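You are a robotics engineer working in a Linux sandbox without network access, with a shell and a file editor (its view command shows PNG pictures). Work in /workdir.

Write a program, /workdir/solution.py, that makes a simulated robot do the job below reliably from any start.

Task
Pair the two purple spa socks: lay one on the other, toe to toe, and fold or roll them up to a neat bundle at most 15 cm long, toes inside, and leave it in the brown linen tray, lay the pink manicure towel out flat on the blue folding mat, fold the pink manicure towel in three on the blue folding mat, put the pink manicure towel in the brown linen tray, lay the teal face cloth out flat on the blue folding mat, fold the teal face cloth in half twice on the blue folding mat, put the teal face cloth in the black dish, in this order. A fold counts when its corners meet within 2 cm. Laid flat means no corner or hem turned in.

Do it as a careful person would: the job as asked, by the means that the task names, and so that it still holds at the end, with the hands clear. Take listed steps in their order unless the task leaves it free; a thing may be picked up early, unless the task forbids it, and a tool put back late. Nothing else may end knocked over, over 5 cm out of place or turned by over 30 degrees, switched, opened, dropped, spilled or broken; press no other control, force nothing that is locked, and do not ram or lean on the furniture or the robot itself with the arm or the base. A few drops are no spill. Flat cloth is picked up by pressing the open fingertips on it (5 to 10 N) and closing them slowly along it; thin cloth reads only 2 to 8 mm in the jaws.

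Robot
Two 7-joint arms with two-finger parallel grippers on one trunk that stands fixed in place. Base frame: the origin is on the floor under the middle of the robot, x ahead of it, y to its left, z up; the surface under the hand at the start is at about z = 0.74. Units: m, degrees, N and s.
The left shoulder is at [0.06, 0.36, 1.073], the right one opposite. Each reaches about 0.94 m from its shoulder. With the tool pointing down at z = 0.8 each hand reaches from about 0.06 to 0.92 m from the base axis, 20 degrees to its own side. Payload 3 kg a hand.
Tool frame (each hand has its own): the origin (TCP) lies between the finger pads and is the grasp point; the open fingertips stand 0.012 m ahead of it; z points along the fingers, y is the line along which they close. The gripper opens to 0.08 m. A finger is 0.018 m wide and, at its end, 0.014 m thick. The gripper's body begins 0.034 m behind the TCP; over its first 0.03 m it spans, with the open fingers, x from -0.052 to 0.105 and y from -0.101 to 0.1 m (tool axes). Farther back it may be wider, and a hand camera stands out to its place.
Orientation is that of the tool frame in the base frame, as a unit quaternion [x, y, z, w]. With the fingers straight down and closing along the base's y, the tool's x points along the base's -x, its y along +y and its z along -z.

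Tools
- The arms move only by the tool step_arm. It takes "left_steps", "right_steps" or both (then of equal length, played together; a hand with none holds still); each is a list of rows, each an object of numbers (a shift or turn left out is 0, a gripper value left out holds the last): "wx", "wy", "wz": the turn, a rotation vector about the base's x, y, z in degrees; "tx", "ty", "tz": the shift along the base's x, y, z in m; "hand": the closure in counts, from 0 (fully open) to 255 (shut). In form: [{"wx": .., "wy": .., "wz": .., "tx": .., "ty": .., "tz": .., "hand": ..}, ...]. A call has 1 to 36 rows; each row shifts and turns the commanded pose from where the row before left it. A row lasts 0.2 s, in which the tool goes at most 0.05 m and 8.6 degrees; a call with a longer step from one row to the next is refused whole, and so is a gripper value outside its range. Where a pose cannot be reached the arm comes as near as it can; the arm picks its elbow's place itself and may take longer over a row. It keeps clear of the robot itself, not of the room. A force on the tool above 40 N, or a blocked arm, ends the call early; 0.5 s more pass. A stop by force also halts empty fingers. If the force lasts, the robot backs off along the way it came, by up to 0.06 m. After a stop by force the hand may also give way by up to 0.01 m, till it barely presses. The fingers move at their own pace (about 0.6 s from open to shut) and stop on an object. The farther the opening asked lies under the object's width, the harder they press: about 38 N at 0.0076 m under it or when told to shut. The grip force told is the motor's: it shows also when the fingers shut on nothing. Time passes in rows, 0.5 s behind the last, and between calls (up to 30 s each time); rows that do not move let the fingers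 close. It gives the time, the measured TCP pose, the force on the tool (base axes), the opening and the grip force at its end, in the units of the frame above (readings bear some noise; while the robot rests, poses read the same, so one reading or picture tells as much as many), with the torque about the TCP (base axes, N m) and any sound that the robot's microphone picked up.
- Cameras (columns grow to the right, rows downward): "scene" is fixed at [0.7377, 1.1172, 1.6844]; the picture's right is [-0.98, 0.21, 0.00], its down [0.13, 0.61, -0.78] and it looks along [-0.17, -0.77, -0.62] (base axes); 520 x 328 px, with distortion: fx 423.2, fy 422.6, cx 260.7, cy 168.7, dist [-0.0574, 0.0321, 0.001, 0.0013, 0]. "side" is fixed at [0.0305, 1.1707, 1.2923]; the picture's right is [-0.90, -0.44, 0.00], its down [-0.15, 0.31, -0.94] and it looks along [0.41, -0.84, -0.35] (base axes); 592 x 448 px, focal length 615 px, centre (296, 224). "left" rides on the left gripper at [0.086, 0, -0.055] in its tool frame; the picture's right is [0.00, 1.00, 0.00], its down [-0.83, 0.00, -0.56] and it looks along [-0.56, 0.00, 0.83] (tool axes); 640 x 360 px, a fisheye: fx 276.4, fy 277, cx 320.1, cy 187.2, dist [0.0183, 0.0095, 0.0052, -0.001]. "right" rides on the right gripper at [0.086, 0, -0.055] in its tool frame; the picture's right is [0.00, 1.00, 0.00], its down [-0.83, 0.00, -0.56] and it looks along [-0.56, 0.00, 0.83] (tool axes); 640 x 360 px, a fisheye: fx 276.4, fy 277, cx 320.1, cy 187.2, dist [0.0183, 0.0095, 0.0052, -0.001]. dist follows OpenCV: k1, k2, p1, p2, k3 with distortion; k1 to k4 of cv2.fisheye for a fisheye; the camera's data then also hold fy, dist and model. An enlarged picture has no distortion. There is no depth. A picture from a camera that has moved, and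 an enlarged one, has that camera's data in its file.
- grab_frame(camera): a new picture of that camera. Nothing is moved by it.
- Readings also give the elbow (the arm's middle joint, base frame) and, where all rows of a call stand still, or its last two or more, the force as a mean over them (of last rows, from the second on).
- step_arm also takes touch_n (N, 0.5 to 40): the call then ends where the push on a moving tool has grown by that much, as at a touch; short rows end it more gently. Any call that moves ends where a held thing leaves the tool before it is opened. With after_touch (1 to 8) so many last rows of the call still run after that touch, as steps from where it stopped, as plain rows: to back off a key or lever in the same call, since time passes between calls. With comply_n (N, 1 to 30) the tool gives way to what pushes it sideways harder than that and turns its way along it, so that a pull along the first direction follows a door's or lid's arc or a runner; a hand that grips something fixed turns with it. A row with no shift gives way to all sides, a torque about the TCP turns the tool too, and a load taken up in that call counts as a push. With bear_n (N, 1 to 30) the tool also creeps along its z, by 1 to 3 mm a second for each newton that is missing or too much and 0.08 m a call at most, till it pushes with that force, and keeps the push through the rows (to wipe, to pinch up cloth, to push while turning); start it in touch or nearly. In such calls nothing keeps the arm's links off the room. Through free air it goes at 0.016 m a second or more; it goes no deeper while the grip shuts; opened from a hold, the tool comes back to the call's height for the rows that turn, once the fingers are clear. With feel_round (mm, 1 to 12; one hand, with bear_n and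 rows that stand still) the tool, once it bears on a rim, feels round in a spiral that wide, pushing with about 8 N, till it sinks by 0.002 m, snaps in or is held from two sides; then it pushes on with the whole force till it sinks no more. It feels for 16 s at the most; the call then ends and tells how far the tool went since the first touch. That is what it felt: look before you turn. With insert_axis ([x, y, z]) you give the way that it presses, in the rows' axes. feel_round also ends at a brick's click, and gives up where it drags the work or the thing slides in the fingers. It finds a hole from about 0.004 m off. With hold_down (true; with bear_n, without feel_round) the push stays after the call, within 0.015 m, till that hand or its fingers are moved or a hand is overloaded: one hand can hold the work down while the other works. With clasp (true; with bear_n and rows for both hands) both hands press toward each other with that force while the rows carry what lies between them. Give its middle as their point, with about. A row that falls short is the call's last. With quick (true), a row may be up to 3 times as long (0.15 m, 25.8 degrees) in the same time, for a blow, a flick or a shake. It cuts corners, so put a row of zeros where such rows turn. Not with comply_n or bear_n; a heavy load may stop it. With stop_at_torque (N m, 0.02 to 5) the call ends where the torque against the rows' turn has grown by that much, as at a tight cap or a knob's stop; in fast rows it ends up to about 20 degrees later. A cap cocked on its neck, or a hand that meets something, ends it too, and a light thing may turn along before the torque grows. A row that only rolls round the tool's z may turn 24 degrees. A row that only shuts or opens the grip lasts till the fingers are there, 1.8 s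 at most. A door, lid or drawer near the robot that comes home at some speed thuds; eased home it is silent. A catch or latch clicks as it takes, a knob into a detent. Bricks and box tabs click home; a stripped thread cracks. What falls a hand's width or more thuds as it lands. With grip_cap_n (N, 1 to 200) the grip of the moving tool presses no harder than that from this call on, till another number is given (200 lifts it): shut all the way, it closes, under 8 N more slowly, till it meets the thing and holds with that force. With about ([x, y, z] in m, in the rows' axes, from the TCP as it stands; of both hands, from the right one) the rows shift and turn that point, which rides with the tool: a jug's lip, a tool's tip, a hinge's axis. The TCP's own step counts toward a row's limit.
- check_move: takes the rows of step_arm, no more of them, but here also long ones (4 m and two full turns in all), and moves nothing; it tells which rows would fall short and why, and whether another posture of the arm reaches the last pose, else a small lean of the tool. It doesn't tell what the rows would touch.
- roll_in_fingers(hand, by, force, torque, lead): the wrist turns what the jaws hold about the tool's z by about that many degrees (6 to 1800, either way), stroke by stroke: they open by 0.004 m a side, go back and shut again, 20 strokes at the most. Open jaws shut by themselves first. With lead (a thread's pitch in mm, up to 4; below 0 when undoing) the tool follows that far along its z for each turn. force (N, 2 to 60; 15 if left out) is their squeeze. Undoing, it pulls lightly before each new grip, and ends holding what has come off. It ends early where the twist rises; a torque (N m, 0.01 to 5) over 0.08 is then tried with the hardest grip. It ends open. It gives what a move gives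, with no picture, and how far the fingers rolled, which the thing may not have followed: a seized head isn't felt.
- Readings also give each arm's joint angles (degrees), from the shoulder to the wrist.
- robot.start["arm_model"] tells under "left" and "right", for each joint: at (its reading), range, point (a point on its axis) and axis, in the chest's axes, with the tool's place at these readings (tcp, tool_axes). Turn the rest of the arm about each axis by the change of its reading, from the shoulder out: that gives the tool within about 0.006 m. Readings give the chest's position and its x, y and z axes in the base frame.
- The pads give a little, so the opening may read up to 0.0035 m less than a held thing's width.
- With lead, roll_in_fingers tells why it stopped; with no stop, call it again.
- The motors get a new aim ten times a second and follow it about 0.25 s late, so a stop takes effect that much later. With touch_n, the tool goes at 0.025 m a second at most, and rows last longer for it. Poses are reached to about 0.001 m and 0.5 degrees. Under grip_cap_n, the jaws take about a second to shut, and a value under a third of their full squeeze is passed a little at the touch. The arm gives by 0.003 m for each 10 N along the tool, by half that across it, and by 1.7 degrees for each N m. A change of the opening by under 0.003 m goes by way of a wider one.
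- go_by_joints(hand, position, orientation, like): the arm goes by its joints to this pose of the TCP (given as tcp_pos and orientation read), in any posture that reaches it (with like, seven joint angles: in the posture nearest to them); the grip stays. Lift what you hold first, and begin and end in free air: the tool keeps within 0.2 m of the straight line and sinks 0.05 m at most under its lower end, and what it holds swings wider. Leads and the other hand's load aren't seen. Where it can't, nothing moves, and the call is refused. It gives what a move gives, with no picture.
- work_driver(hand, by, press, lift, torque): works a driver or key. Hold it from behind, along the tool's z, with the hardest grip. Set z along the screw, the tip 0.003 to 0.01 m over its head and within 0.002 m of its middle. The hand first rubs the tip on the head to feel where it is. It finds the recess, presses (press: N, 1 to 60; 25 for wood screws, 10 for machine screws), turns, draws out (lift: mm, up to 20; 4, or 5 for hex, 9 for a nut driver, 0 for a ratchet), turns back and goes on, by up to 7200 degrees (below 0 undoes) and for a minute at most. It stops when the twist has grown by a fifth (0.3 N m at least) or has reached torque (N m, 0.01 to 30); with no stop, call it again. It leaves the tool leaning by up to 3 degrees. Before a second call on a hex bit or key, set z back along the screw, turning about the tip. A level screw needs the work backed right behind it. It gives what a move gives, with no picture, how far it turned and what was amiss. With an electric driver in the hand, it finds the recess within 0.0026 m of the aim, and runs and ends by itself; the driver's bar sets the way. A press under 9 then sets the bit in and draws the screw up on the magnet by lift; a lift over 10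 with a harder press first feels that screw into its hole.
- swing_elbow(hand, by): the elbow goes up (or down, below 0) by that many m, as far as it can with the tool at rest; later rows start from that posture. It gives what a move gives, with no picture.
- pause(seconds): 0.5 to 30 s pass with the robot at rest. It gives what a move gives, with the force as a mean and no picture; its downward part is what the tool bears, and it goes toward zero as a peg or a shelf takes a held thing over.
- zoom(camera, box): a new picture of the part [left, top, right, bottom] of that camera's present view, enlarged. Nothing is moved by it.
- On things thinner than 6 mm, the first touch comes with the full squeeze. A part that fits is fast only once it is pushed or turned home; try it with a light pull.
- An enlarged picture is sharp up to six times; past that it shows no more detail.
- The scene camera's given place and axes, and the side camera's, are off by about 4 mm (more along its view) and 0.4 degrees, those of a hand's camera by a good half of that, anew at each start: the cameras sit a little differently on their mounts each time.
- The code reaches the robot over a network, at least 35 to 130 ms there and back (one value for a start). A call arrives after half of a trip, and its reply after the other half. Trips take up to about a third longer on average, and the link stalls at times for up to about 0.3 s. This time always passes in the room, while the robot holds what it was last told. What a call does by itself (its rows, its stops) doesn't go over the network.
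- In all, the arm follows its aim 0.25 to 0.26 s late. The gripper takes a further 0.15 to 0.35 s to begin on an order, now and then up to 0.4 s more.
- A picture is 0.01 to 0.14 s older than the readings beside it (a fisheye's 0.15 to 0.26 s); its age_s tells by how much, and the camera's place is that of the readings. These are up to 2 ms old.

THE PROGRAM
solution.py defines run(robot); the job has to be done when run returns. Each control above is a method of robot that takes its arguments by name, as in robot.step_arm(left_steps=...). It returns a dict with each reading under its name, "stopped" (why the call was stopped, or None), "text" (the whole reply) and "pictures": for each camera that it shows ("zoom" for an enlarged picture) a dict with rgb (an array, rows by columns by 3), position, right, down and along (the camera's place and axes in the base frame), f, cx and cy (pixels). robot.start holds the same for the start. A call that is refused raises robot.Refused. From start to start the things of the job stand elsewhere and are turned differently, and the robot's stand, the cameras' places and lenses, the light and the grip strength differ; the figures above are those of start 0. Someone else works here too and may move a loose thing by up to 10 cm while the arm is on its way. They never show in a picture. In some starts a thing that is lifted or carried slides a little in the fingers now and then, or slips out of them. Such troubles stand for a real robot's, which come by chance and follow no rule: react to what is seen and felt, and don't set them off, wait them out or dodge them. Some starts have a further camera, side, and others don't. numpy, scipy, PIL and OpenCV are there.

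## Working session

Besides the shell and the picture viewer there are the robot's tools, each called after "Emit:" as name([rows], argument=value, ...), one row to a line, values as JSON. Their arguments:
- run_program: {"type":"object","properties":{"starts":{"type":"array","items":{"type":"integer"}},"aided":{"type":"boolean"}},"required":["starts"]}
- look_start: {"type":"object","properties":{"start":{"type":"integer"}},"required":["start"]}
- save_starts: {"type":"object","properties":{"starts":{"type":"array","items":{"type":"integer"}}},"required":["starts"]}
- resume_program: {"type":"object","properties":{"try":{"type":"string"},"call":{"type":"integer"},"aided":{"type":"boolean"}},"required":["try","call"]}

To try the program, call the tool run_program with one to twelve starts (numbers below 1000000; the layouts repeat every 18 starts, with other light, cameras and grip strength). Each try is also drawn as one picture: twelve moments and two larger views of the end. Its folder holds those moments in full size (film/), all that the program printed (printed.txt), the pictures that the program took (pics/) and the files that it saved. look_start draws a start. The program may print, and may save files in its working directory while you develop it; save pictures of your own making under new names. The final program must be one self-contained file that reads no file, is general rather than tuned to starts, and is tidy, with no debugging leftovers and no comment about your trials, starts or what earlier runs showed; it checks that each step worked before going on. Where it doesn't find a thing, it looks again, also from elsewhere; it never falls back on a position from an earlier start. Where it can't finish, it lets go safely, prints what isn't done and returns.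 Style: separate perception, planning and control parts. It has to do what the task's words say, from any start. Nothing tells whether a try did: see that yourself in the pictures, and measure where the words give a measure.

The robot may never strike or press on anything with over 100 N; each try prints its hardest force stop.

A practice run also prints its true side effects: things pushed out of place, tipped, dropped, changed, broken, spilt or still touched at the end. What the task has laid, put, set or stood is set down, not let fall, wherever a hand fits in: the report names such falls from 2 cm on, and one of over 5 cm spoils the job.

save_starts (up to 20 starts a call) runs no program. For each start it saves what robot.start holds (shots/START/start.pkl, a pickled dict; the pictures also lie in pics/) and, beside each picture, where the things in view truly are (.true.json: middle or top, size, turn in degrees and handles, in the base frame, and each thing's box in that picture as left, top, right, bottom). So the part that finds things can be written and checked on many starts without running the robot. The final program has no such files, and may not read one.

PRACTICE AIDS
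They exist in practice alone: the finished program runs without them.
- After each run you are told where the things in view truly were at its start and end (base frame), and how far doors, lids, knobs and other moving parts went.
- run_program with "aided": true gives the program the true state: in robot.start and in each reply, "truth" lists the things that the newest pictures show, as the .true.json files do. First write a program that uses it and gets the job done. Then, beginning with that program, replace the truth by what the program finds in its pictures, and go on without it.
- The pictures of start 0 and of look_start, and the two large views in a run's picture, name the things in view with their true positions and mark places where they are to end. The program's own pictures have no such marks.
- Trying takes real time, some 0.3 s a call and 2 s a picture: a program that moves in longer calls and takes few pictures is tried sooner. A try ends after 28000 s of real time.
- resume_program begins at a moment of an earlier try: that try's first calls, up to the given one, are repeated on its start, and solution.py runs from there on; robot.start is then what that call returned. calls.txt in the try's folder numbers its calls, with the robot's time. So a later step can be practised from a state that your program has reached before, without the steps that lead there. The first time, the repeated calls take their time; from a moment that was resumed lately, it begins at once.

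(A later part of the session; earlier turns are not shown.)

View /workdir/v/a.png

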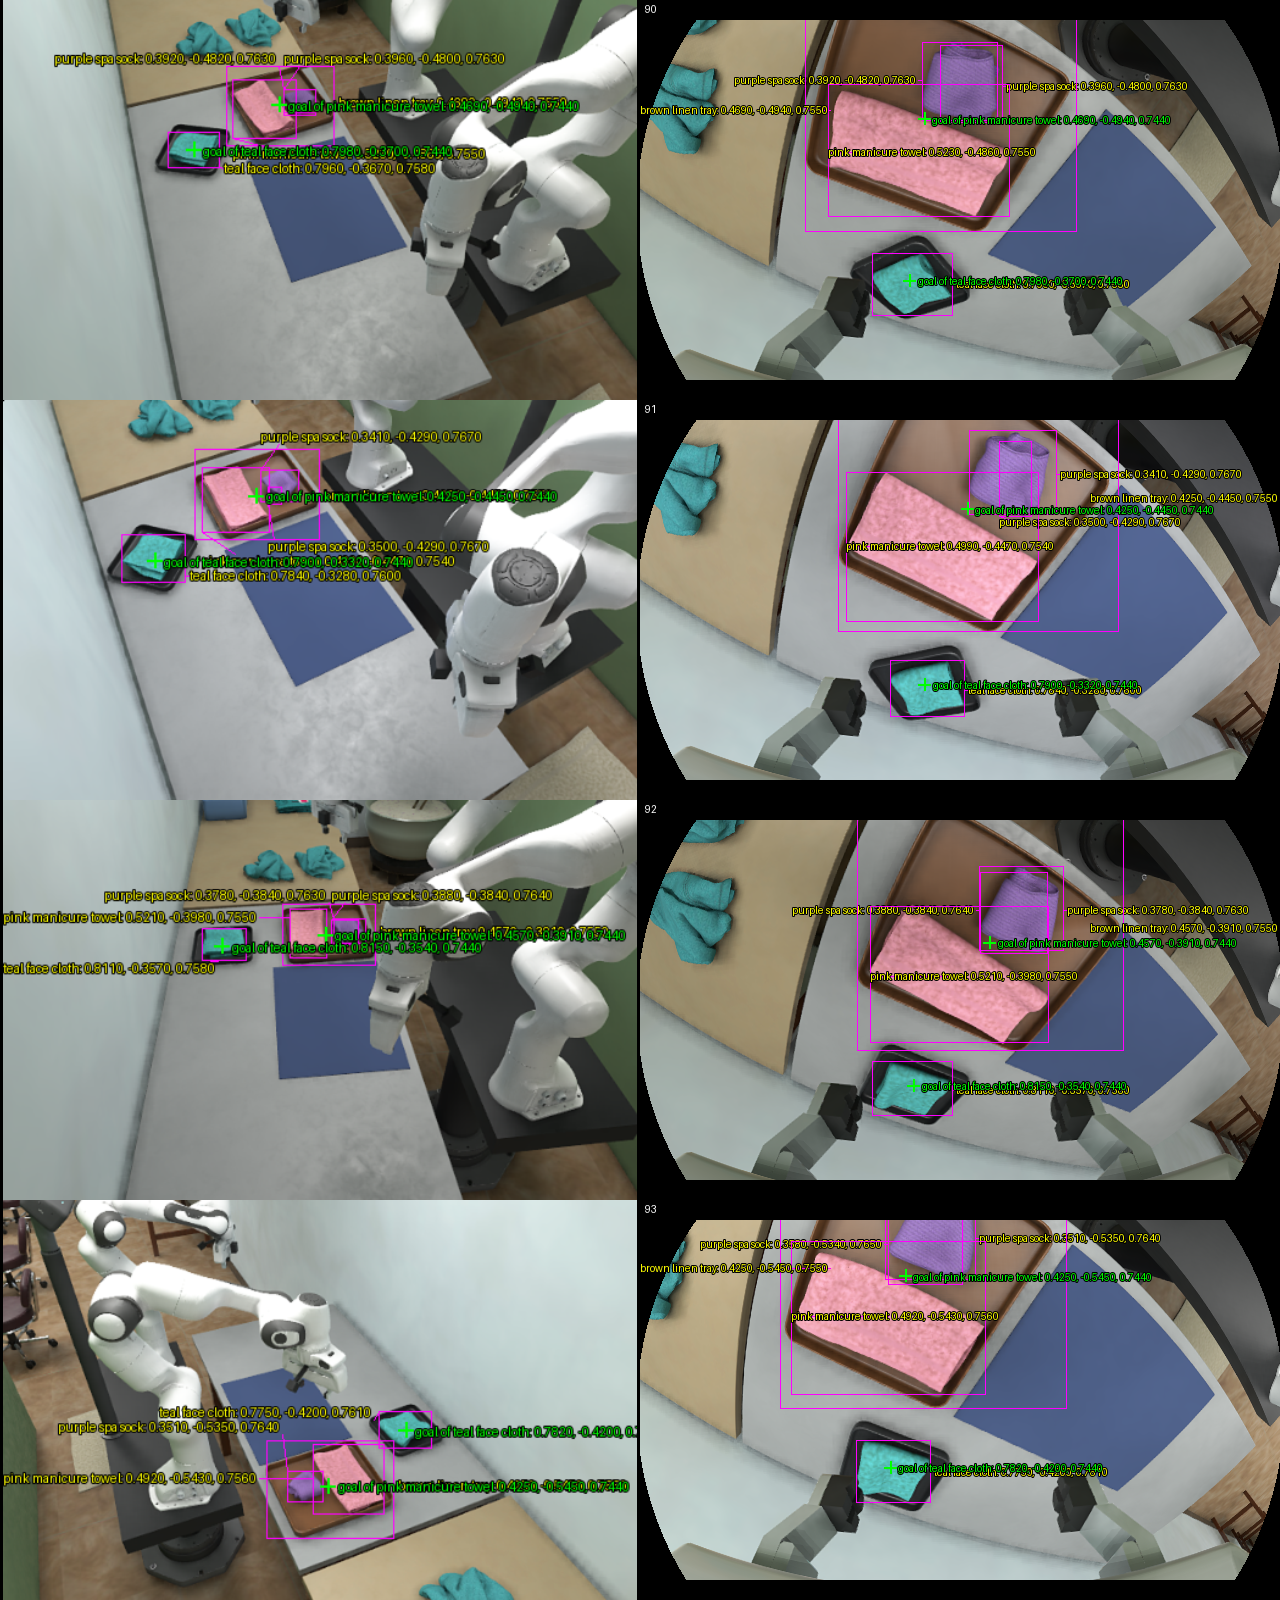

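View /workdir/v/b.png

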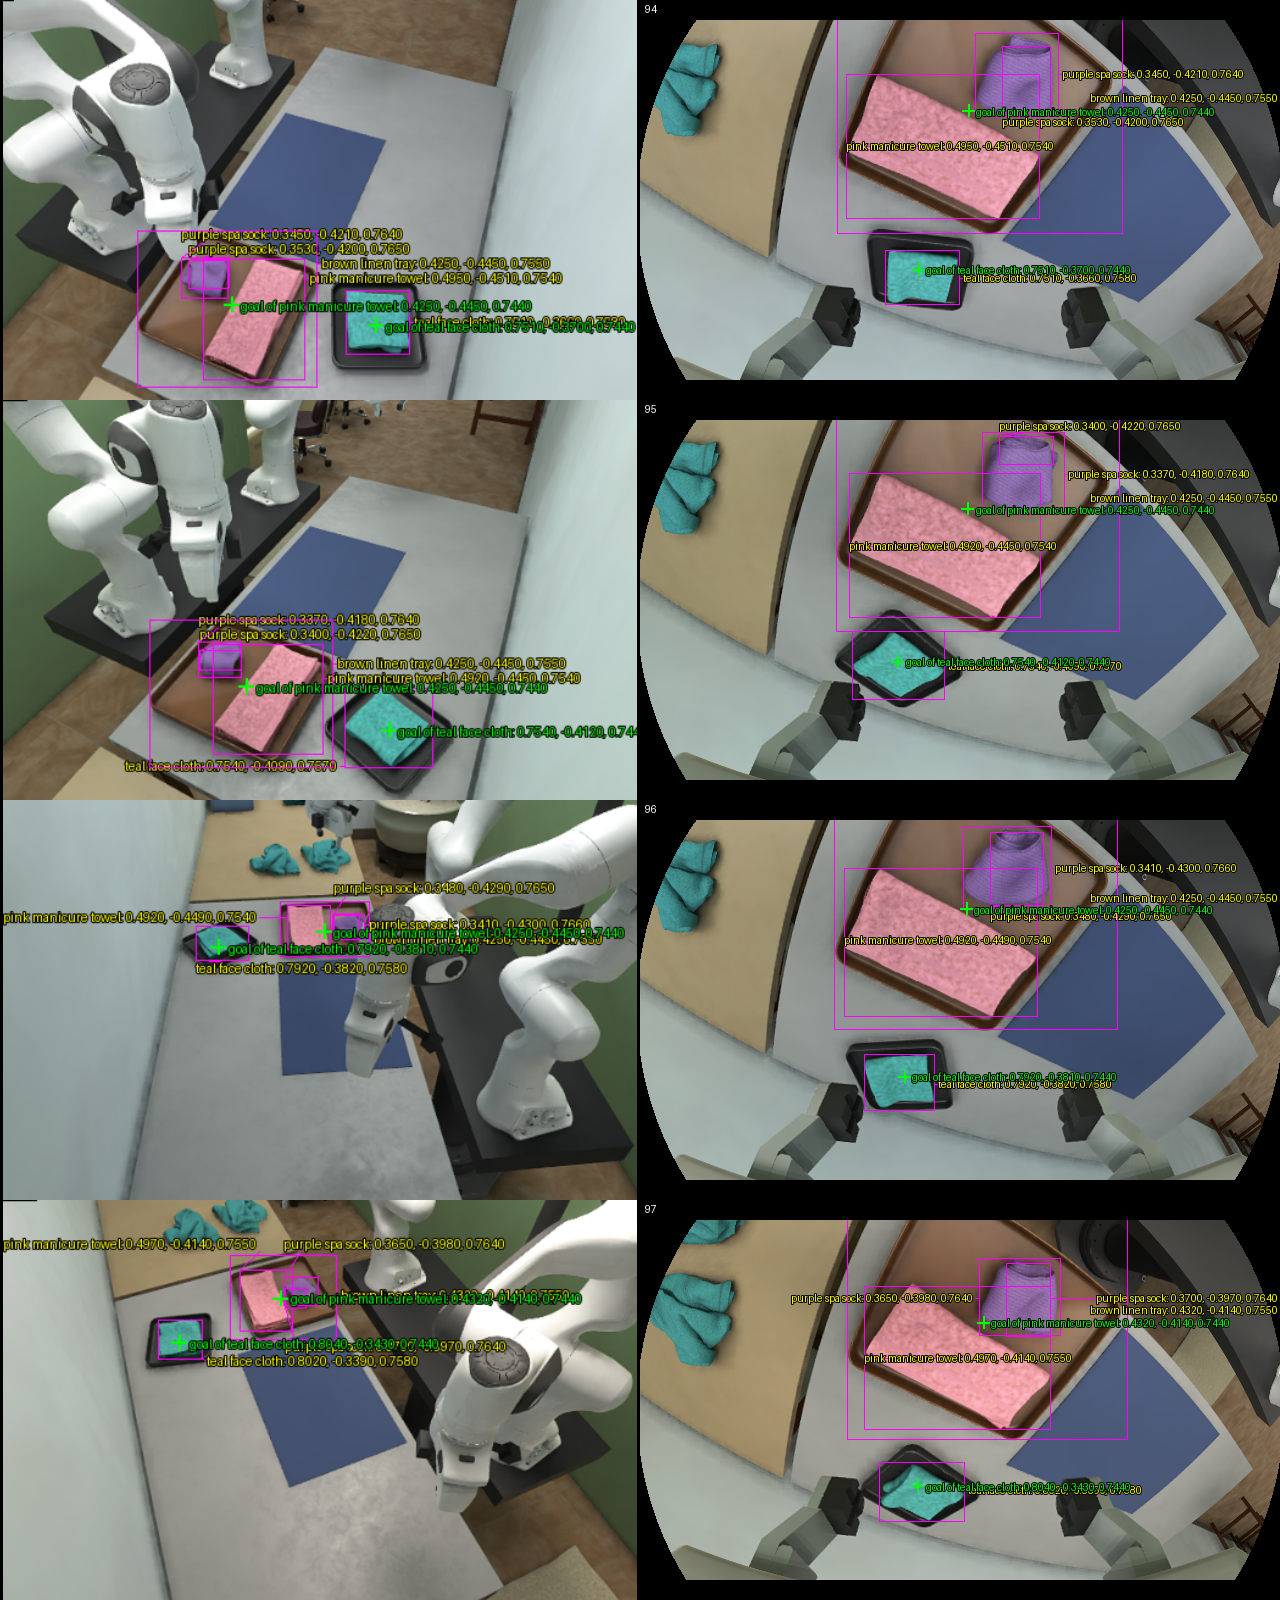

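View /workdir/v/c.png

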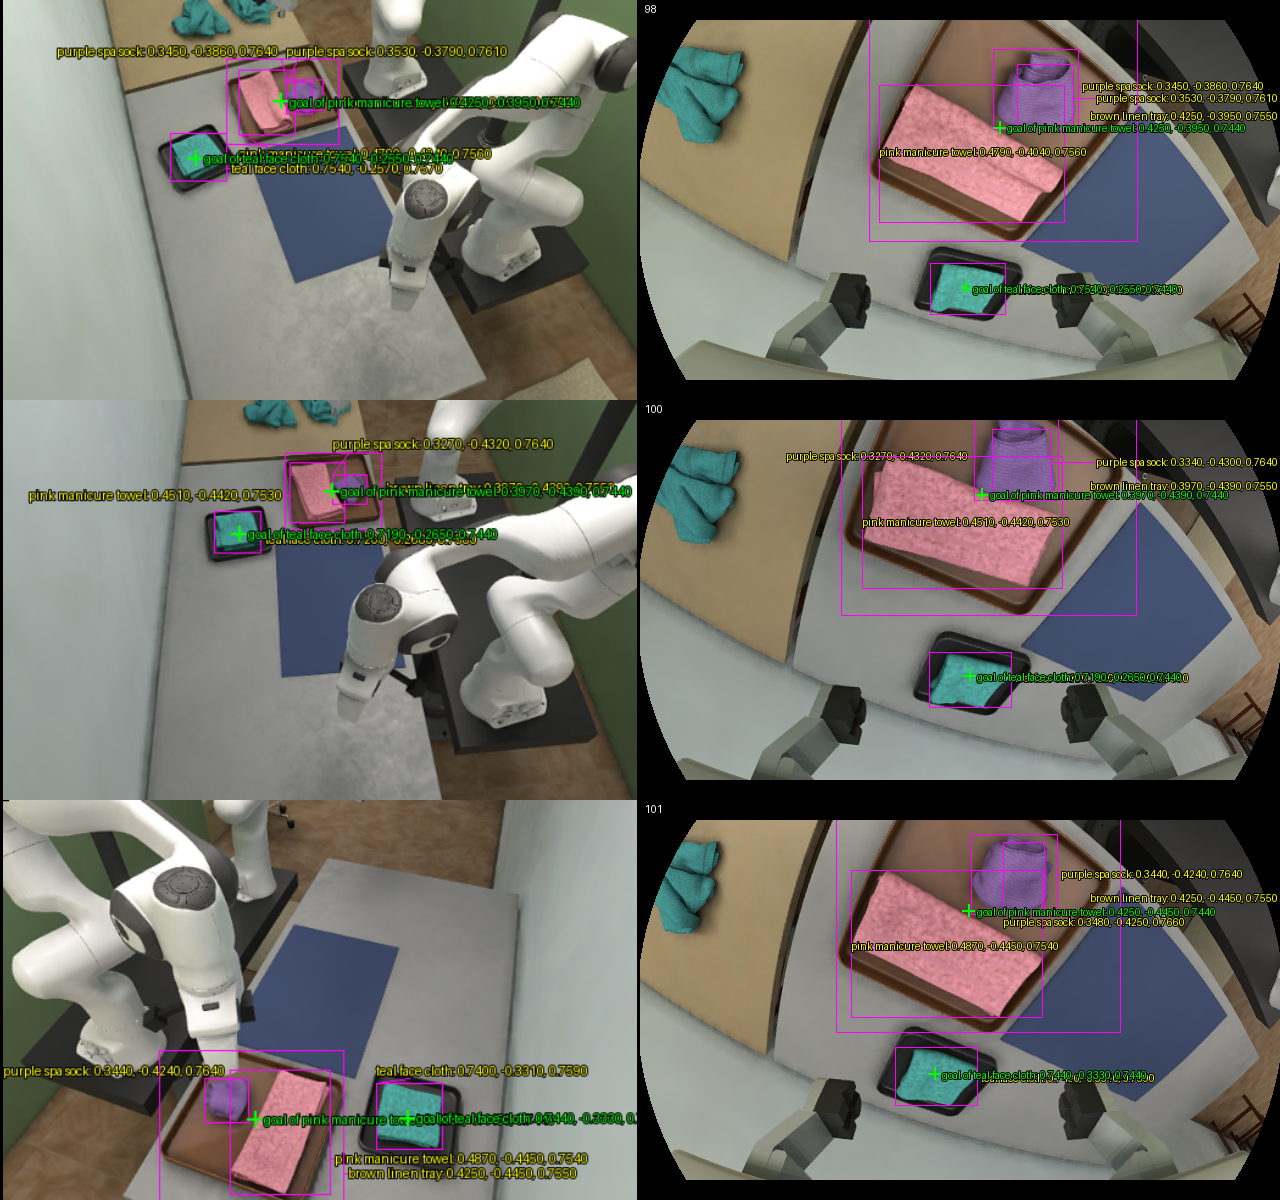

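```bash
cd /workdir; sed -n 900,1270p solution.py
```

```text
    scoop = float(np.interp(heights[0] - heights[2], [0.003, 0.018], [0, 8]))
    return Grip(point, outward, max(np.median(heights), MAT_Z + LAYER), opening, scoop)


def hem_grips(cloth, a, b):
    """The grips at two corners, both gathering from the hem between them."""
    across = perp(unit(b.point - a.point))
    outward = -across * np.sign(across @ (cloth.shape.middle - a.point))
    return [corner_grip(cloth, corner, outward, 0.055) for corner in (a, b)]


def top_grip(cloth, place, outward):
    """A grip on the top layer of a cloth."""
    top = cloth.height_near(place, 0.02)
    return Grip(cloth.true_place(place, top) - outward * 0.02, outward, top, 0.045, force=2.5)


def top_grips(cloth, shape, chance):
    """Grips on the top layer of a cloth, here and there inside a shape."""
    return [top_grip(cloth, place, direction(chance.uniform(0, 360))) for place in chance.choice(shape.core, 12)]


def unfurling_grips(cloth, corners, chance):
    """Grips by which to lift a cloth so that it falls open: near these corners, the best first, or on its top."""
    grips = []
    for corner in sorted(corners, key=lambda corner: -rate_corner(corner) - 0.2 * chance.random()):
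        grip = corner_grip(cloth, corner, -corner.inward, 0.06)
        grips.append(replace(grip, point=grip.point + corner.inward * chance.uniform(0.012, 0.025)))
    return grips + top_grips(cloth, cloth.shape, chance)


def hem_pulls(outline, way, by):
    """Where to press on the hem that faces that way, and how to draw it outward by that much."""
    a, b, c, d = outline.facing(way)
    outward, inset = unit(a + b - c - d), unit(b - a) * 0.03
    return {Grip(point - outward * 0.05, outward, MAT_Z + LAYER, 0.02): outward * by for point in (a + inset, b - inset)}


def trail(end, way, hang, surface, drag=0.03):
    """Places of a hand that lays a hanging cloth down so that it trails behind, moving that way."""
    return [at(end - way * (hang + drag + 0.02), surface + hang + 0.04),
            at(end - way * (hang + drag - 0.035), surface + hang - 0.03),
            at(end - way * (0.03 + drag), surface + 0.052),
            at(end, surface + FINGERTIP + 0.028)]


def fold_arc(hand, start, end):
    """Poses that carry an edge up and over, low enough not to drag the part that stays."""
    width = dist(start.position, end.position)
    return [within_reach(hand, start.towards(end, share).raised(rise * width), 6.0)
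            for share, rise in ((0.06, 0.09), (0.25, 0.23), (0.5, 0.33), (0.75, 0.25), (0.94, 0.09), (1.0, 0.0))]


def outward_lean(yaw, span):
    """How far two hands that stand back to back must lean apart to keep the arms clear."""
    return max(22 * min(1.0, abs(wrap(yaw + 90, 0, 180)) / 60), float(np.interp(span, [0.145, 0.235], [22, 0])))


def hand_pair(middle, span, yaw, way=X, roll=0.0):
    """Both hands back to back; yaw is the heading from the left hand to the right one."""
    half, lean = at(direction(yaw), 0) * span / 2, outward_lean(yaw, span)
    return {"left": within_reach("left", Pose(middle - half, yaw, lean).rolled(way, roll)),
            "right": within_reach("right", Pose(middle + half, yaw + 180, lean).rolled(way, roll))}


def single_options(grip):
    """The ways to take a grip with one hand, as grips and poses, the nearer hand first."""
    nearer = nearer_hand(grip.point)
    return [({hand: grip}, {hand: grip.pose_for(hand)}) for hand in (nearer, OTHER[nearer])]


def pair_options(first, second):
    """The ways to share two grips between the hands, as grips and poses, the easier way first."""
    options = []
    for left, right in ((first, second), (second, first)):
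        yaw = wrap(heading(right.point - left.point), -90)
        lean = outward_lean(yaw, dist(left.point, right.point))
        poses = {"left": left.pose("left", yaw, lean), "right": right.pose("right", yaw + 180, lean)}
        is_roomy = abs(yaw + 90) < 128 and dist(left.point, right.point) > NARROWEST_SPAN
        if is_roomy and all(can_reach(hand, pose) for hand, pose in poses.items()):
            effort = max(abs(stretch(hand, Pose(p.position, p.yaw, lean)) - 0.45) for hand, p in poses.items())
            options.append((effort + abs(yaw + 90) / 300, {"left": left, "right": right}, poses))
    return [option[1:] for option in sorted(options, key=lambda option: option[0])]


def pinched(grips, poses):
    """Where the hands may get to as they pinch, with a margin towards one another."""
    middle = np.mean([pose.xy for pose in poses.values()], 0)
    return {hand: within_reach(hand, pose.moved_to(grips[hand].point + unit(middle - pose.xy) * 0.01, MAT_Z + FINGERTIP))
            for hand, pose in poses.items()}


def by_hand(stages):
    """A list of poses for both hands as a path for each."""
    return {hand: [stage[hand] for stage in stages] for hand in stages[0]}


def sock_swing(hand, start, end, anchor, bulge):
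    """Poses that lift one end of a sock while the other stays at anchor, swing it out towards bulge so
    that the heel comes down on that side, and lay it at end."""
    lift, length = 0.22, dist(start.xy, anchor)
    slack = min(0.99, (length - lift + 0.025) / length)
    stops = ((start, slack, lift, 0.3, 0), (end, slack, lift, 1, 0.096),
             (end, 0.84, 0.08, 1, 0.12), (end, 0.96, 0.035, 1, 0.042))
    return [within_reach(hand, start.towards(end, done).moved_to(anchor + (over.xy - anchor) * share + bulge * out,
                                                                   TABLE_Z + FINGERTIP + height))
            for over, share, height, done, out in stops] + [within_reach(hand, end, 6.0)]


def rate_corner(corner):
    """How good a corner is to lift the cloth by."""
    return corner.likeness + 0.2 * (corner.angle < 110) - 4 * max(0, corner.point[0] - 0.74)


def rate_hems(shape, corners, linen):
    """Pairs of corners within reach of both hands, with the chance that they lie on one hem. On a cloth that
    is half open the hems lie straight, so two corners whose edges do not aim at each other are opposite ones."""
    cells = shape.points[::50]
    unaimed = np.interp(shape.area / linen.area, [0.46, 0.52], [0.4, 0.05])
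    rated = []
    for a, b in combinations(corners, 2):
        span = b.point - a.point
        length = np.linalg.norm(span)
        if not 0.16 < length < linen.length + 0.02 or max(a.point[0], b.point[0]) > 0.76:
            continue
        aim_a, aim_b = (np.exp(-(min(abs(turn_between(edge, towards)) for edge in corner.edges) / 16) ** 2)
                        for corner, towards in ((a, span), (b, -span)))
        both = a.likeness * b.likeness * (unaimed + (1 - unaimed) * (aim_a + aim_b) / 2)
        one = max(a.likeness * aim_a, b.likeness * aim_b) * min(1.0, length / linen.width) ** 2
        straight = aim_a * aim_b * min(1.0, length / linen.width) ** 2
        one_sided = np.clip(abs(np.mean(cross(span, cells - a.on_map) > 0) - 0.5) / 0.3 - 0.5, 0.05, 1)
        easy_to_lay = 1.4 if length > linen.width + 0.04 else 1.0
        rated.append(((both + 0.22 * one + 0.03 * straight) * one_sided * easy_to_lay, a, b))
    return rated


def place_on_mat(mat, linen):
    """Where to lay a cloth: well on the mat, and as far from the shoulders and the tray as that allows."""
    slack = np.array([mat.width - linen.width, mat.length - linen.length]) / 2 - 0.027
    return mat.centre + np.clip(np.array([0.55, linen.length / 2 - 0.13]) - mat.centre, -slack, slack)


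def laying_options(linen, place, middle, yaw, span, side, bite):
    """Ways for two hands that hold a hem to lay the cloth out at place, the best first: the direction
    in which they move, the stages that swing them round, and those that lay it down."""
    by_short_hem = linen.length > linen.width > span
    size = linen.length if by_short_hem else linen.width
    hang = size - bite + 0.008
    across = sorted((-180, 0), key=lambda goal: abs(goal - yaw))
    goals = across + [-90] if by_short_hem else [-90] + across * (linen.length == linen.width)
    for goal in goals:
        way = perp(direction(goal)) * side
        stops = trail(place + way * (hang - size / 2 + 0.01), way, hang, MAT_Z, 0.025)
        swing = [hand_pair(middle + (stops[0] - middle) * share, span - 0.006, yaw + (goal - yaw) * share)
                 for share in (0.2, 0.4, 0.6, 0.8, 1.0)]
        laying = [hand_pair(stop, span - 0.003, goal, way, roll) for stop, roll in zip(stops[1:], (0, 0, 18))]
        yield way, swing, laying


@dataclass(frozen=True, eq=False)
class Fold:
    """The side that faces way is laid over that share of the cloth."""
    way: np.ndarray
    share: float
    layers: int             # how many the flap has; a flap of one layer takes both hands
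    top: float              # how far over the mat the fingertips let go of it
    beyond: tuple = (0, 0)  # where its two corners are to lie, from the exact places: further on,
    aside: float = 0.0      # and to the left of the way
    lead: float = 0.0       # how much further the hands go, as the flap falls back a little
    spread: tuple = (0, 0)  # how far apart the layers' corners lie even then, along the way and aside

    def goals(self, outline):
        """Where the two corners of the flap are to lie."""
        a, b, c, d = outline.facing(self.way)
        exact = np.array([a + (d - a) * self.share, b + (c - b) * self.share])
        return exact + np.outer(self.beyond, unit(c + d - a - b)) + unit(b - a) * self.aside

    def errors(self, ends, goals, outline):
        """How far each corner of the flap lies from its goal: further on, and aside. Lower layers that show
        beyond the flap count rather than the goal, since the whole cloth may have slid. Aside the flap is
        taken as a whole; of a double one, only the first end has corners of the cloth."""
        aside = unit(goals[1] - goals[0])
        errors = (ends - goals) @ np.c_[perp(aside), aside]
        if self.share == 1:
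            inside = (outline.facing(self.way)[[3, 2]] - ends) @ perp(aside)
            errors[:, 0] = np.where(inside > 0.006 * self.layers, -inside - self.beyond, errors[:, 0])
        errors[:, 1] = errors[:, 1].mean() if self.layers == 1 else errors[0, 1]
        return errors

    def gap(self, errors):
        """How far apart corners that should meet may be with these errors."""
        return np.linalg.norm(np.abs(errors) + self.spread, axis=1).max()

    def mendable(self, errors):
        """The part of the errors that drawing the flap undoes. Pushed back, or drawn aside
        if it is double, it would take the layers under it along."""
        return np.c_[np.minimum(errors[:, 0], 0), errors[:, 1] * (self.layers == 1)]

    def lanes(self, ends, inset):
        """The points between two ends at which the hands work."""
        step = unit(ends[1] - ends[0]) * inset
        return [ends[0] + step, ends[1] - step] if self.layers == 1 else [ends.mean(0)]

    def moves(self, outline):
        """Each grip, with the place to which its point goes."""
        corners = outline.facing(self.way)
        outward, moves = unit(corners[:2].sum(0) - corners[2:].sum(0)), {}
        for edge, goal in zip(self.lanes(corners[:2], 0.016), self.lanes(self.goals(outline), 0.016)):
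            grip = Grip.at_edge(edge, outward, MAT_Z + LAYER + 0.0115 * (self.layers - 1), 0.045, 3.0 * self.layers)
            moves[grip] = goal + outward * (dist(edge, grip.point) - self.lead)
        return moves

    def nudges(self, ends, errors):
        """Where to press on a flap whose corners lie at ends and how to draw it to undo these errors, and by
        how much a hand that does so alone has to turn."""
        aside = unit(ends[1] - ends[0])
        grips = [Grip(lane - perp(aside) * 0.02, -perp(aside), MAT_Z + 0.6 * self.top, 0.05)
                 for lane in self.lanes(ends, 0.025)]
        pulls = -errors * [1.1, 1.25] @ np.array([perp(aside), aside])
        if len(grips) == 1:
            return {grips[0]: pulls.mean(0)}, heading([dist(*ends), errors[0, 0] - errors[1, 0]])
        return dict(zip(grips, pulls)), 0.0

    def sides_after(self, outline):
        """The lengths that the outline's sides should have after the fold, beginning with the fold line."""
        return Outline(outline.facing(self.way), 0).sides * np.array([1, 1 - self.share / 2] * 2)

    def misfit(self, before, after):
        """How far the outline after the fold is from what it should be."""
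        return max(np.abs(Outline(after.facing(self.way), 0).sides - self.sides_after(before)).max(), after.stray)


# The towel's last flap falls back a little as it is towed. The inner layer of a double fold takes the shorter
# way round and comes out ahead of the outer one, so the face cloth's first flap is laid a little aside.
TOWEL_FOLDS = (Fold(Y, 2 / 3, 1, 0.013, beyond=(-0.006, -0.006), spread=(0.004, 0)),
               Fold(-Y, 1.0, 1, 0.023, beyond=(0.003, 0.003), aside=-0.002, lead=0.004))
FACE_CLOTH_FOLDS = (Fold(-Y, 1.0, 1, 0.013, beyond=(-0.001, -0.001), aside=0.011, lead=0.003, spread=(0.002, 0.01)),
                    Fold(-X, 1.0, 2, 0.028, beyond=(-0.009, -0.002), lead=0.004, spread=((0.008, 0.001), (0.002, 0))))


@dataclass(frozen=True, eq=False)
class Tow:
    """How a folded cloth is towed into its container by one raised end. That end lies across the
    last fold, which would roll if it were gripped."""
    container: Thing
    lead: np.ndarray    # the way that end faces on the mat
    bite: float         # the jaws' opening as they come down on it
    scoop: float
    stack: float
    height: float       # of the fingertips over the mat on the way
    last_height: float  # and over the container's floor when they let go
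    length: float       # how far behind the hand the cloth bears on the table
    beyond: float       # how much further the hand goes, as the cloth falls back

    def grip(self, outline, lead):
        """The grip on the end that faces lead."""
        a, b, c, d = outline.facing(lead)
        return Grip.at_edge((a + b) / 2, unit(a + b - c - d), MAT_Z + 0.022, self.bite, self.scoop, self.stack)

    def berth(self, shape, mat):
        """Where the cloth is to lie in the container, the way it comes in, and the places it passes on its way there."""
        if self.container is TRAY:
            _, goal, way = tray_halves(shape)
            return goal, way, [goal - way * 0.16 + X * 0.02]
        way = shape.side_towards(direction(-65))[0]
        gate = shape.centre - way * 0.115
        past_tray = np.maximum(gate + [-0.015, 0.10], mat.centre + [0.19, -0.11])
        return shape.centre, way, [past_tray, gate]

    def approach(self, hand, start, outward, stops):
        """Poses that raise the end and tow it through some places, the hand turning as the cloth does."""
        first = start.moved_to(start.xy - outward * self.height / 3.5, MAT_Z + FINGERTIP + self.height)
        tail, poses = first.xy - outward * self.length, [first]
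        for before, after in zip([first.xy] + stops, stops):
            for place in np.linspace(before, after, int(dist(before, after) / 0.04) + 2)[1:]:
                tail = place + unit(tail - place) * self.length
                poses.append(Pose(at(place, first.position[2]), first.yaw + turn_between(outward, place - tail)))
        return [within_reach(hand, pose, 6.0) for pose in poses]

    def landing(self, hand, end, way, yaw):
        """Poses that bring the held end in that way and lower it at end."""
        last = Pose(at(end + way * self.beyond, FLOOR_Z + FINGERTIP + self.last_height), yaw)
        above = last.moved_to(last.xy - way * 0.05, MAT_Z + FINGERTIP + self.height)
        return [within_reach(hand, pose, 6.0) for pose in (above, last)]


TOWEL_TOW = Tow(TRAY, X, bite=0.06, scoop=3.0, stack=0.0,
                height=0.075, last_height=0.034, length=0.14, beyond=0.008)
FACE_CLOTH_TOW = Tow(DISH, -Y, bite=0.066, scoop=8.0, stack=0.014,
                     height=0.06, last_height=0.028, length=0.08, beyond=0.003)


def sock_hand(place, mat):
    """The hand that works on socks at a place: the left one, except beyond the mat."""
    return "left" if place[1] > mat.centre[1] - mat.length / 2 else "right"


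def lies_handy(sock, mat):
    """Whether a sock can be worked on where it lies: left of the mat's middle, with its toe towards the robot."""
    return sock.foot @ X < -0.5 and sock.heel[1] > mat.centre[1] + mat.length / 4


def sock_grips(cloth, shape, other, chance):
    """Grips by which to lift the sock that a shape shows, the best first. That is its toe if it can be told, or else
    the end far from the robot, or far from the other sock if they touch. Of a heap the top alone is taken."""
    sock, is_apart, tops = fit_sock(shape), shape is cloth.shape, top_grips(cloth, shape, chance)
    ends = [loose_end(shape, place) for place in shape.middle + chance.normal(0, 0.04, (4, 2))]
    if is_apart and shape.length < 0.25:
        tops += [top_grip(cloth, tip - outward * 0.045, outward) for tip, outward in ends * 5]
        return [replace(grip, force=chance.uniform(2.5, 6.0)) for grip in chance.permutation(tops)]
    ends.insert(0, (sock.toe, sock.foot) if sock else loose_end(shape, shape.middle - X if is_apart else other))
    return [Grip.at_edge(tip, outward, max(cloth.height_near(tip - outward * 0.03), TABLE_Z + LAYER), 0.055)
            for tip, outward in ends] + tops


def sock_lane(hand, mat, other):
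    """Where to lay the held end of a sock, clear of the place of the other sock, and the way to trail it there.
    The right hand lays it on the mat for the left one."""
    if hand == "right":
        return mat.centre + Y * 0.15, Y
    lanes = [np.array([max(mat.centre[0] - 0.1, 0.355), mat.centre[1] + aside]) for aside in (0.36, 0.5)]
    return max(lanes, key=lambda lane: abs(lane[1] - other[1])), -X


def tray_halves(tray):
    """The middles of the tray's near half and far half, and the way along them away from the mat."""
    outward, half = tray.side_towards(X)
    return tray.centre - outward * (half / 2 - 0.003), tray.centre + outward * (half / 2 - 0.011), tray.side_towards(-Y)[0]


def bundle_grip(cloth, spine):
    """A grip that gets under the bundle at its last fold, which faces the way spine."""
    points = cloth.surface[:, :2]
    middle = points.mean(0)
    edge = middle + spine * np.percentile((points - middle) @ spine, 99)
    return Grip.at_edge(edge, spine, TABLE_Z + 0.025, 0.062, 8.0, 0.01)


def bundle_route(grip, tray, mat):
    """The hand that takes the bundle, where it brings it, and whether that is in the tray.
    If not, it is a place on the bare table beside the mat that both hands reach."""
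    near, _, way = tray_halves(tray)
    if dist(grip.point, SHOULDER["right"][:2]) < 0.8 and can_reach("right", grip.pose_for("right")):
        return "right", near - way * 0.02, True
    beside_mat = min(mat.centre[1] + mat.length / 2 + 0.06, grip.point[1] - 0.07)
    return "left", np.array([mat.centre[0] - 0.085, beside_mat]), False


def bundle_landing(place, way, yaw):
    """Poses that set the bundle down while moving that way, so that what hangs from the fingers trails behind."""
    return [Pose(at(place - way * back, FLOOR_Z + FINGERTIP + height), yaw) for back, height in ((0.045, 0.078), (0, 0.022))]

# ======================================================================== control

MOST_ROWS = 36


class Unfinished(Exception):
    """A step of the job that could not be done."""


def closure(opening):
    return int(round(255 * np.clip(1 - opening / FULL_OPENING, 0, 1)))


def shift_row(shift):
    return dict(zip(("tx", "ty", "tz"), map(float, shift)))


def rows_along(poses, most_turn=8.55):
    """The shifts and turns that lead from each pose to the next."""
```

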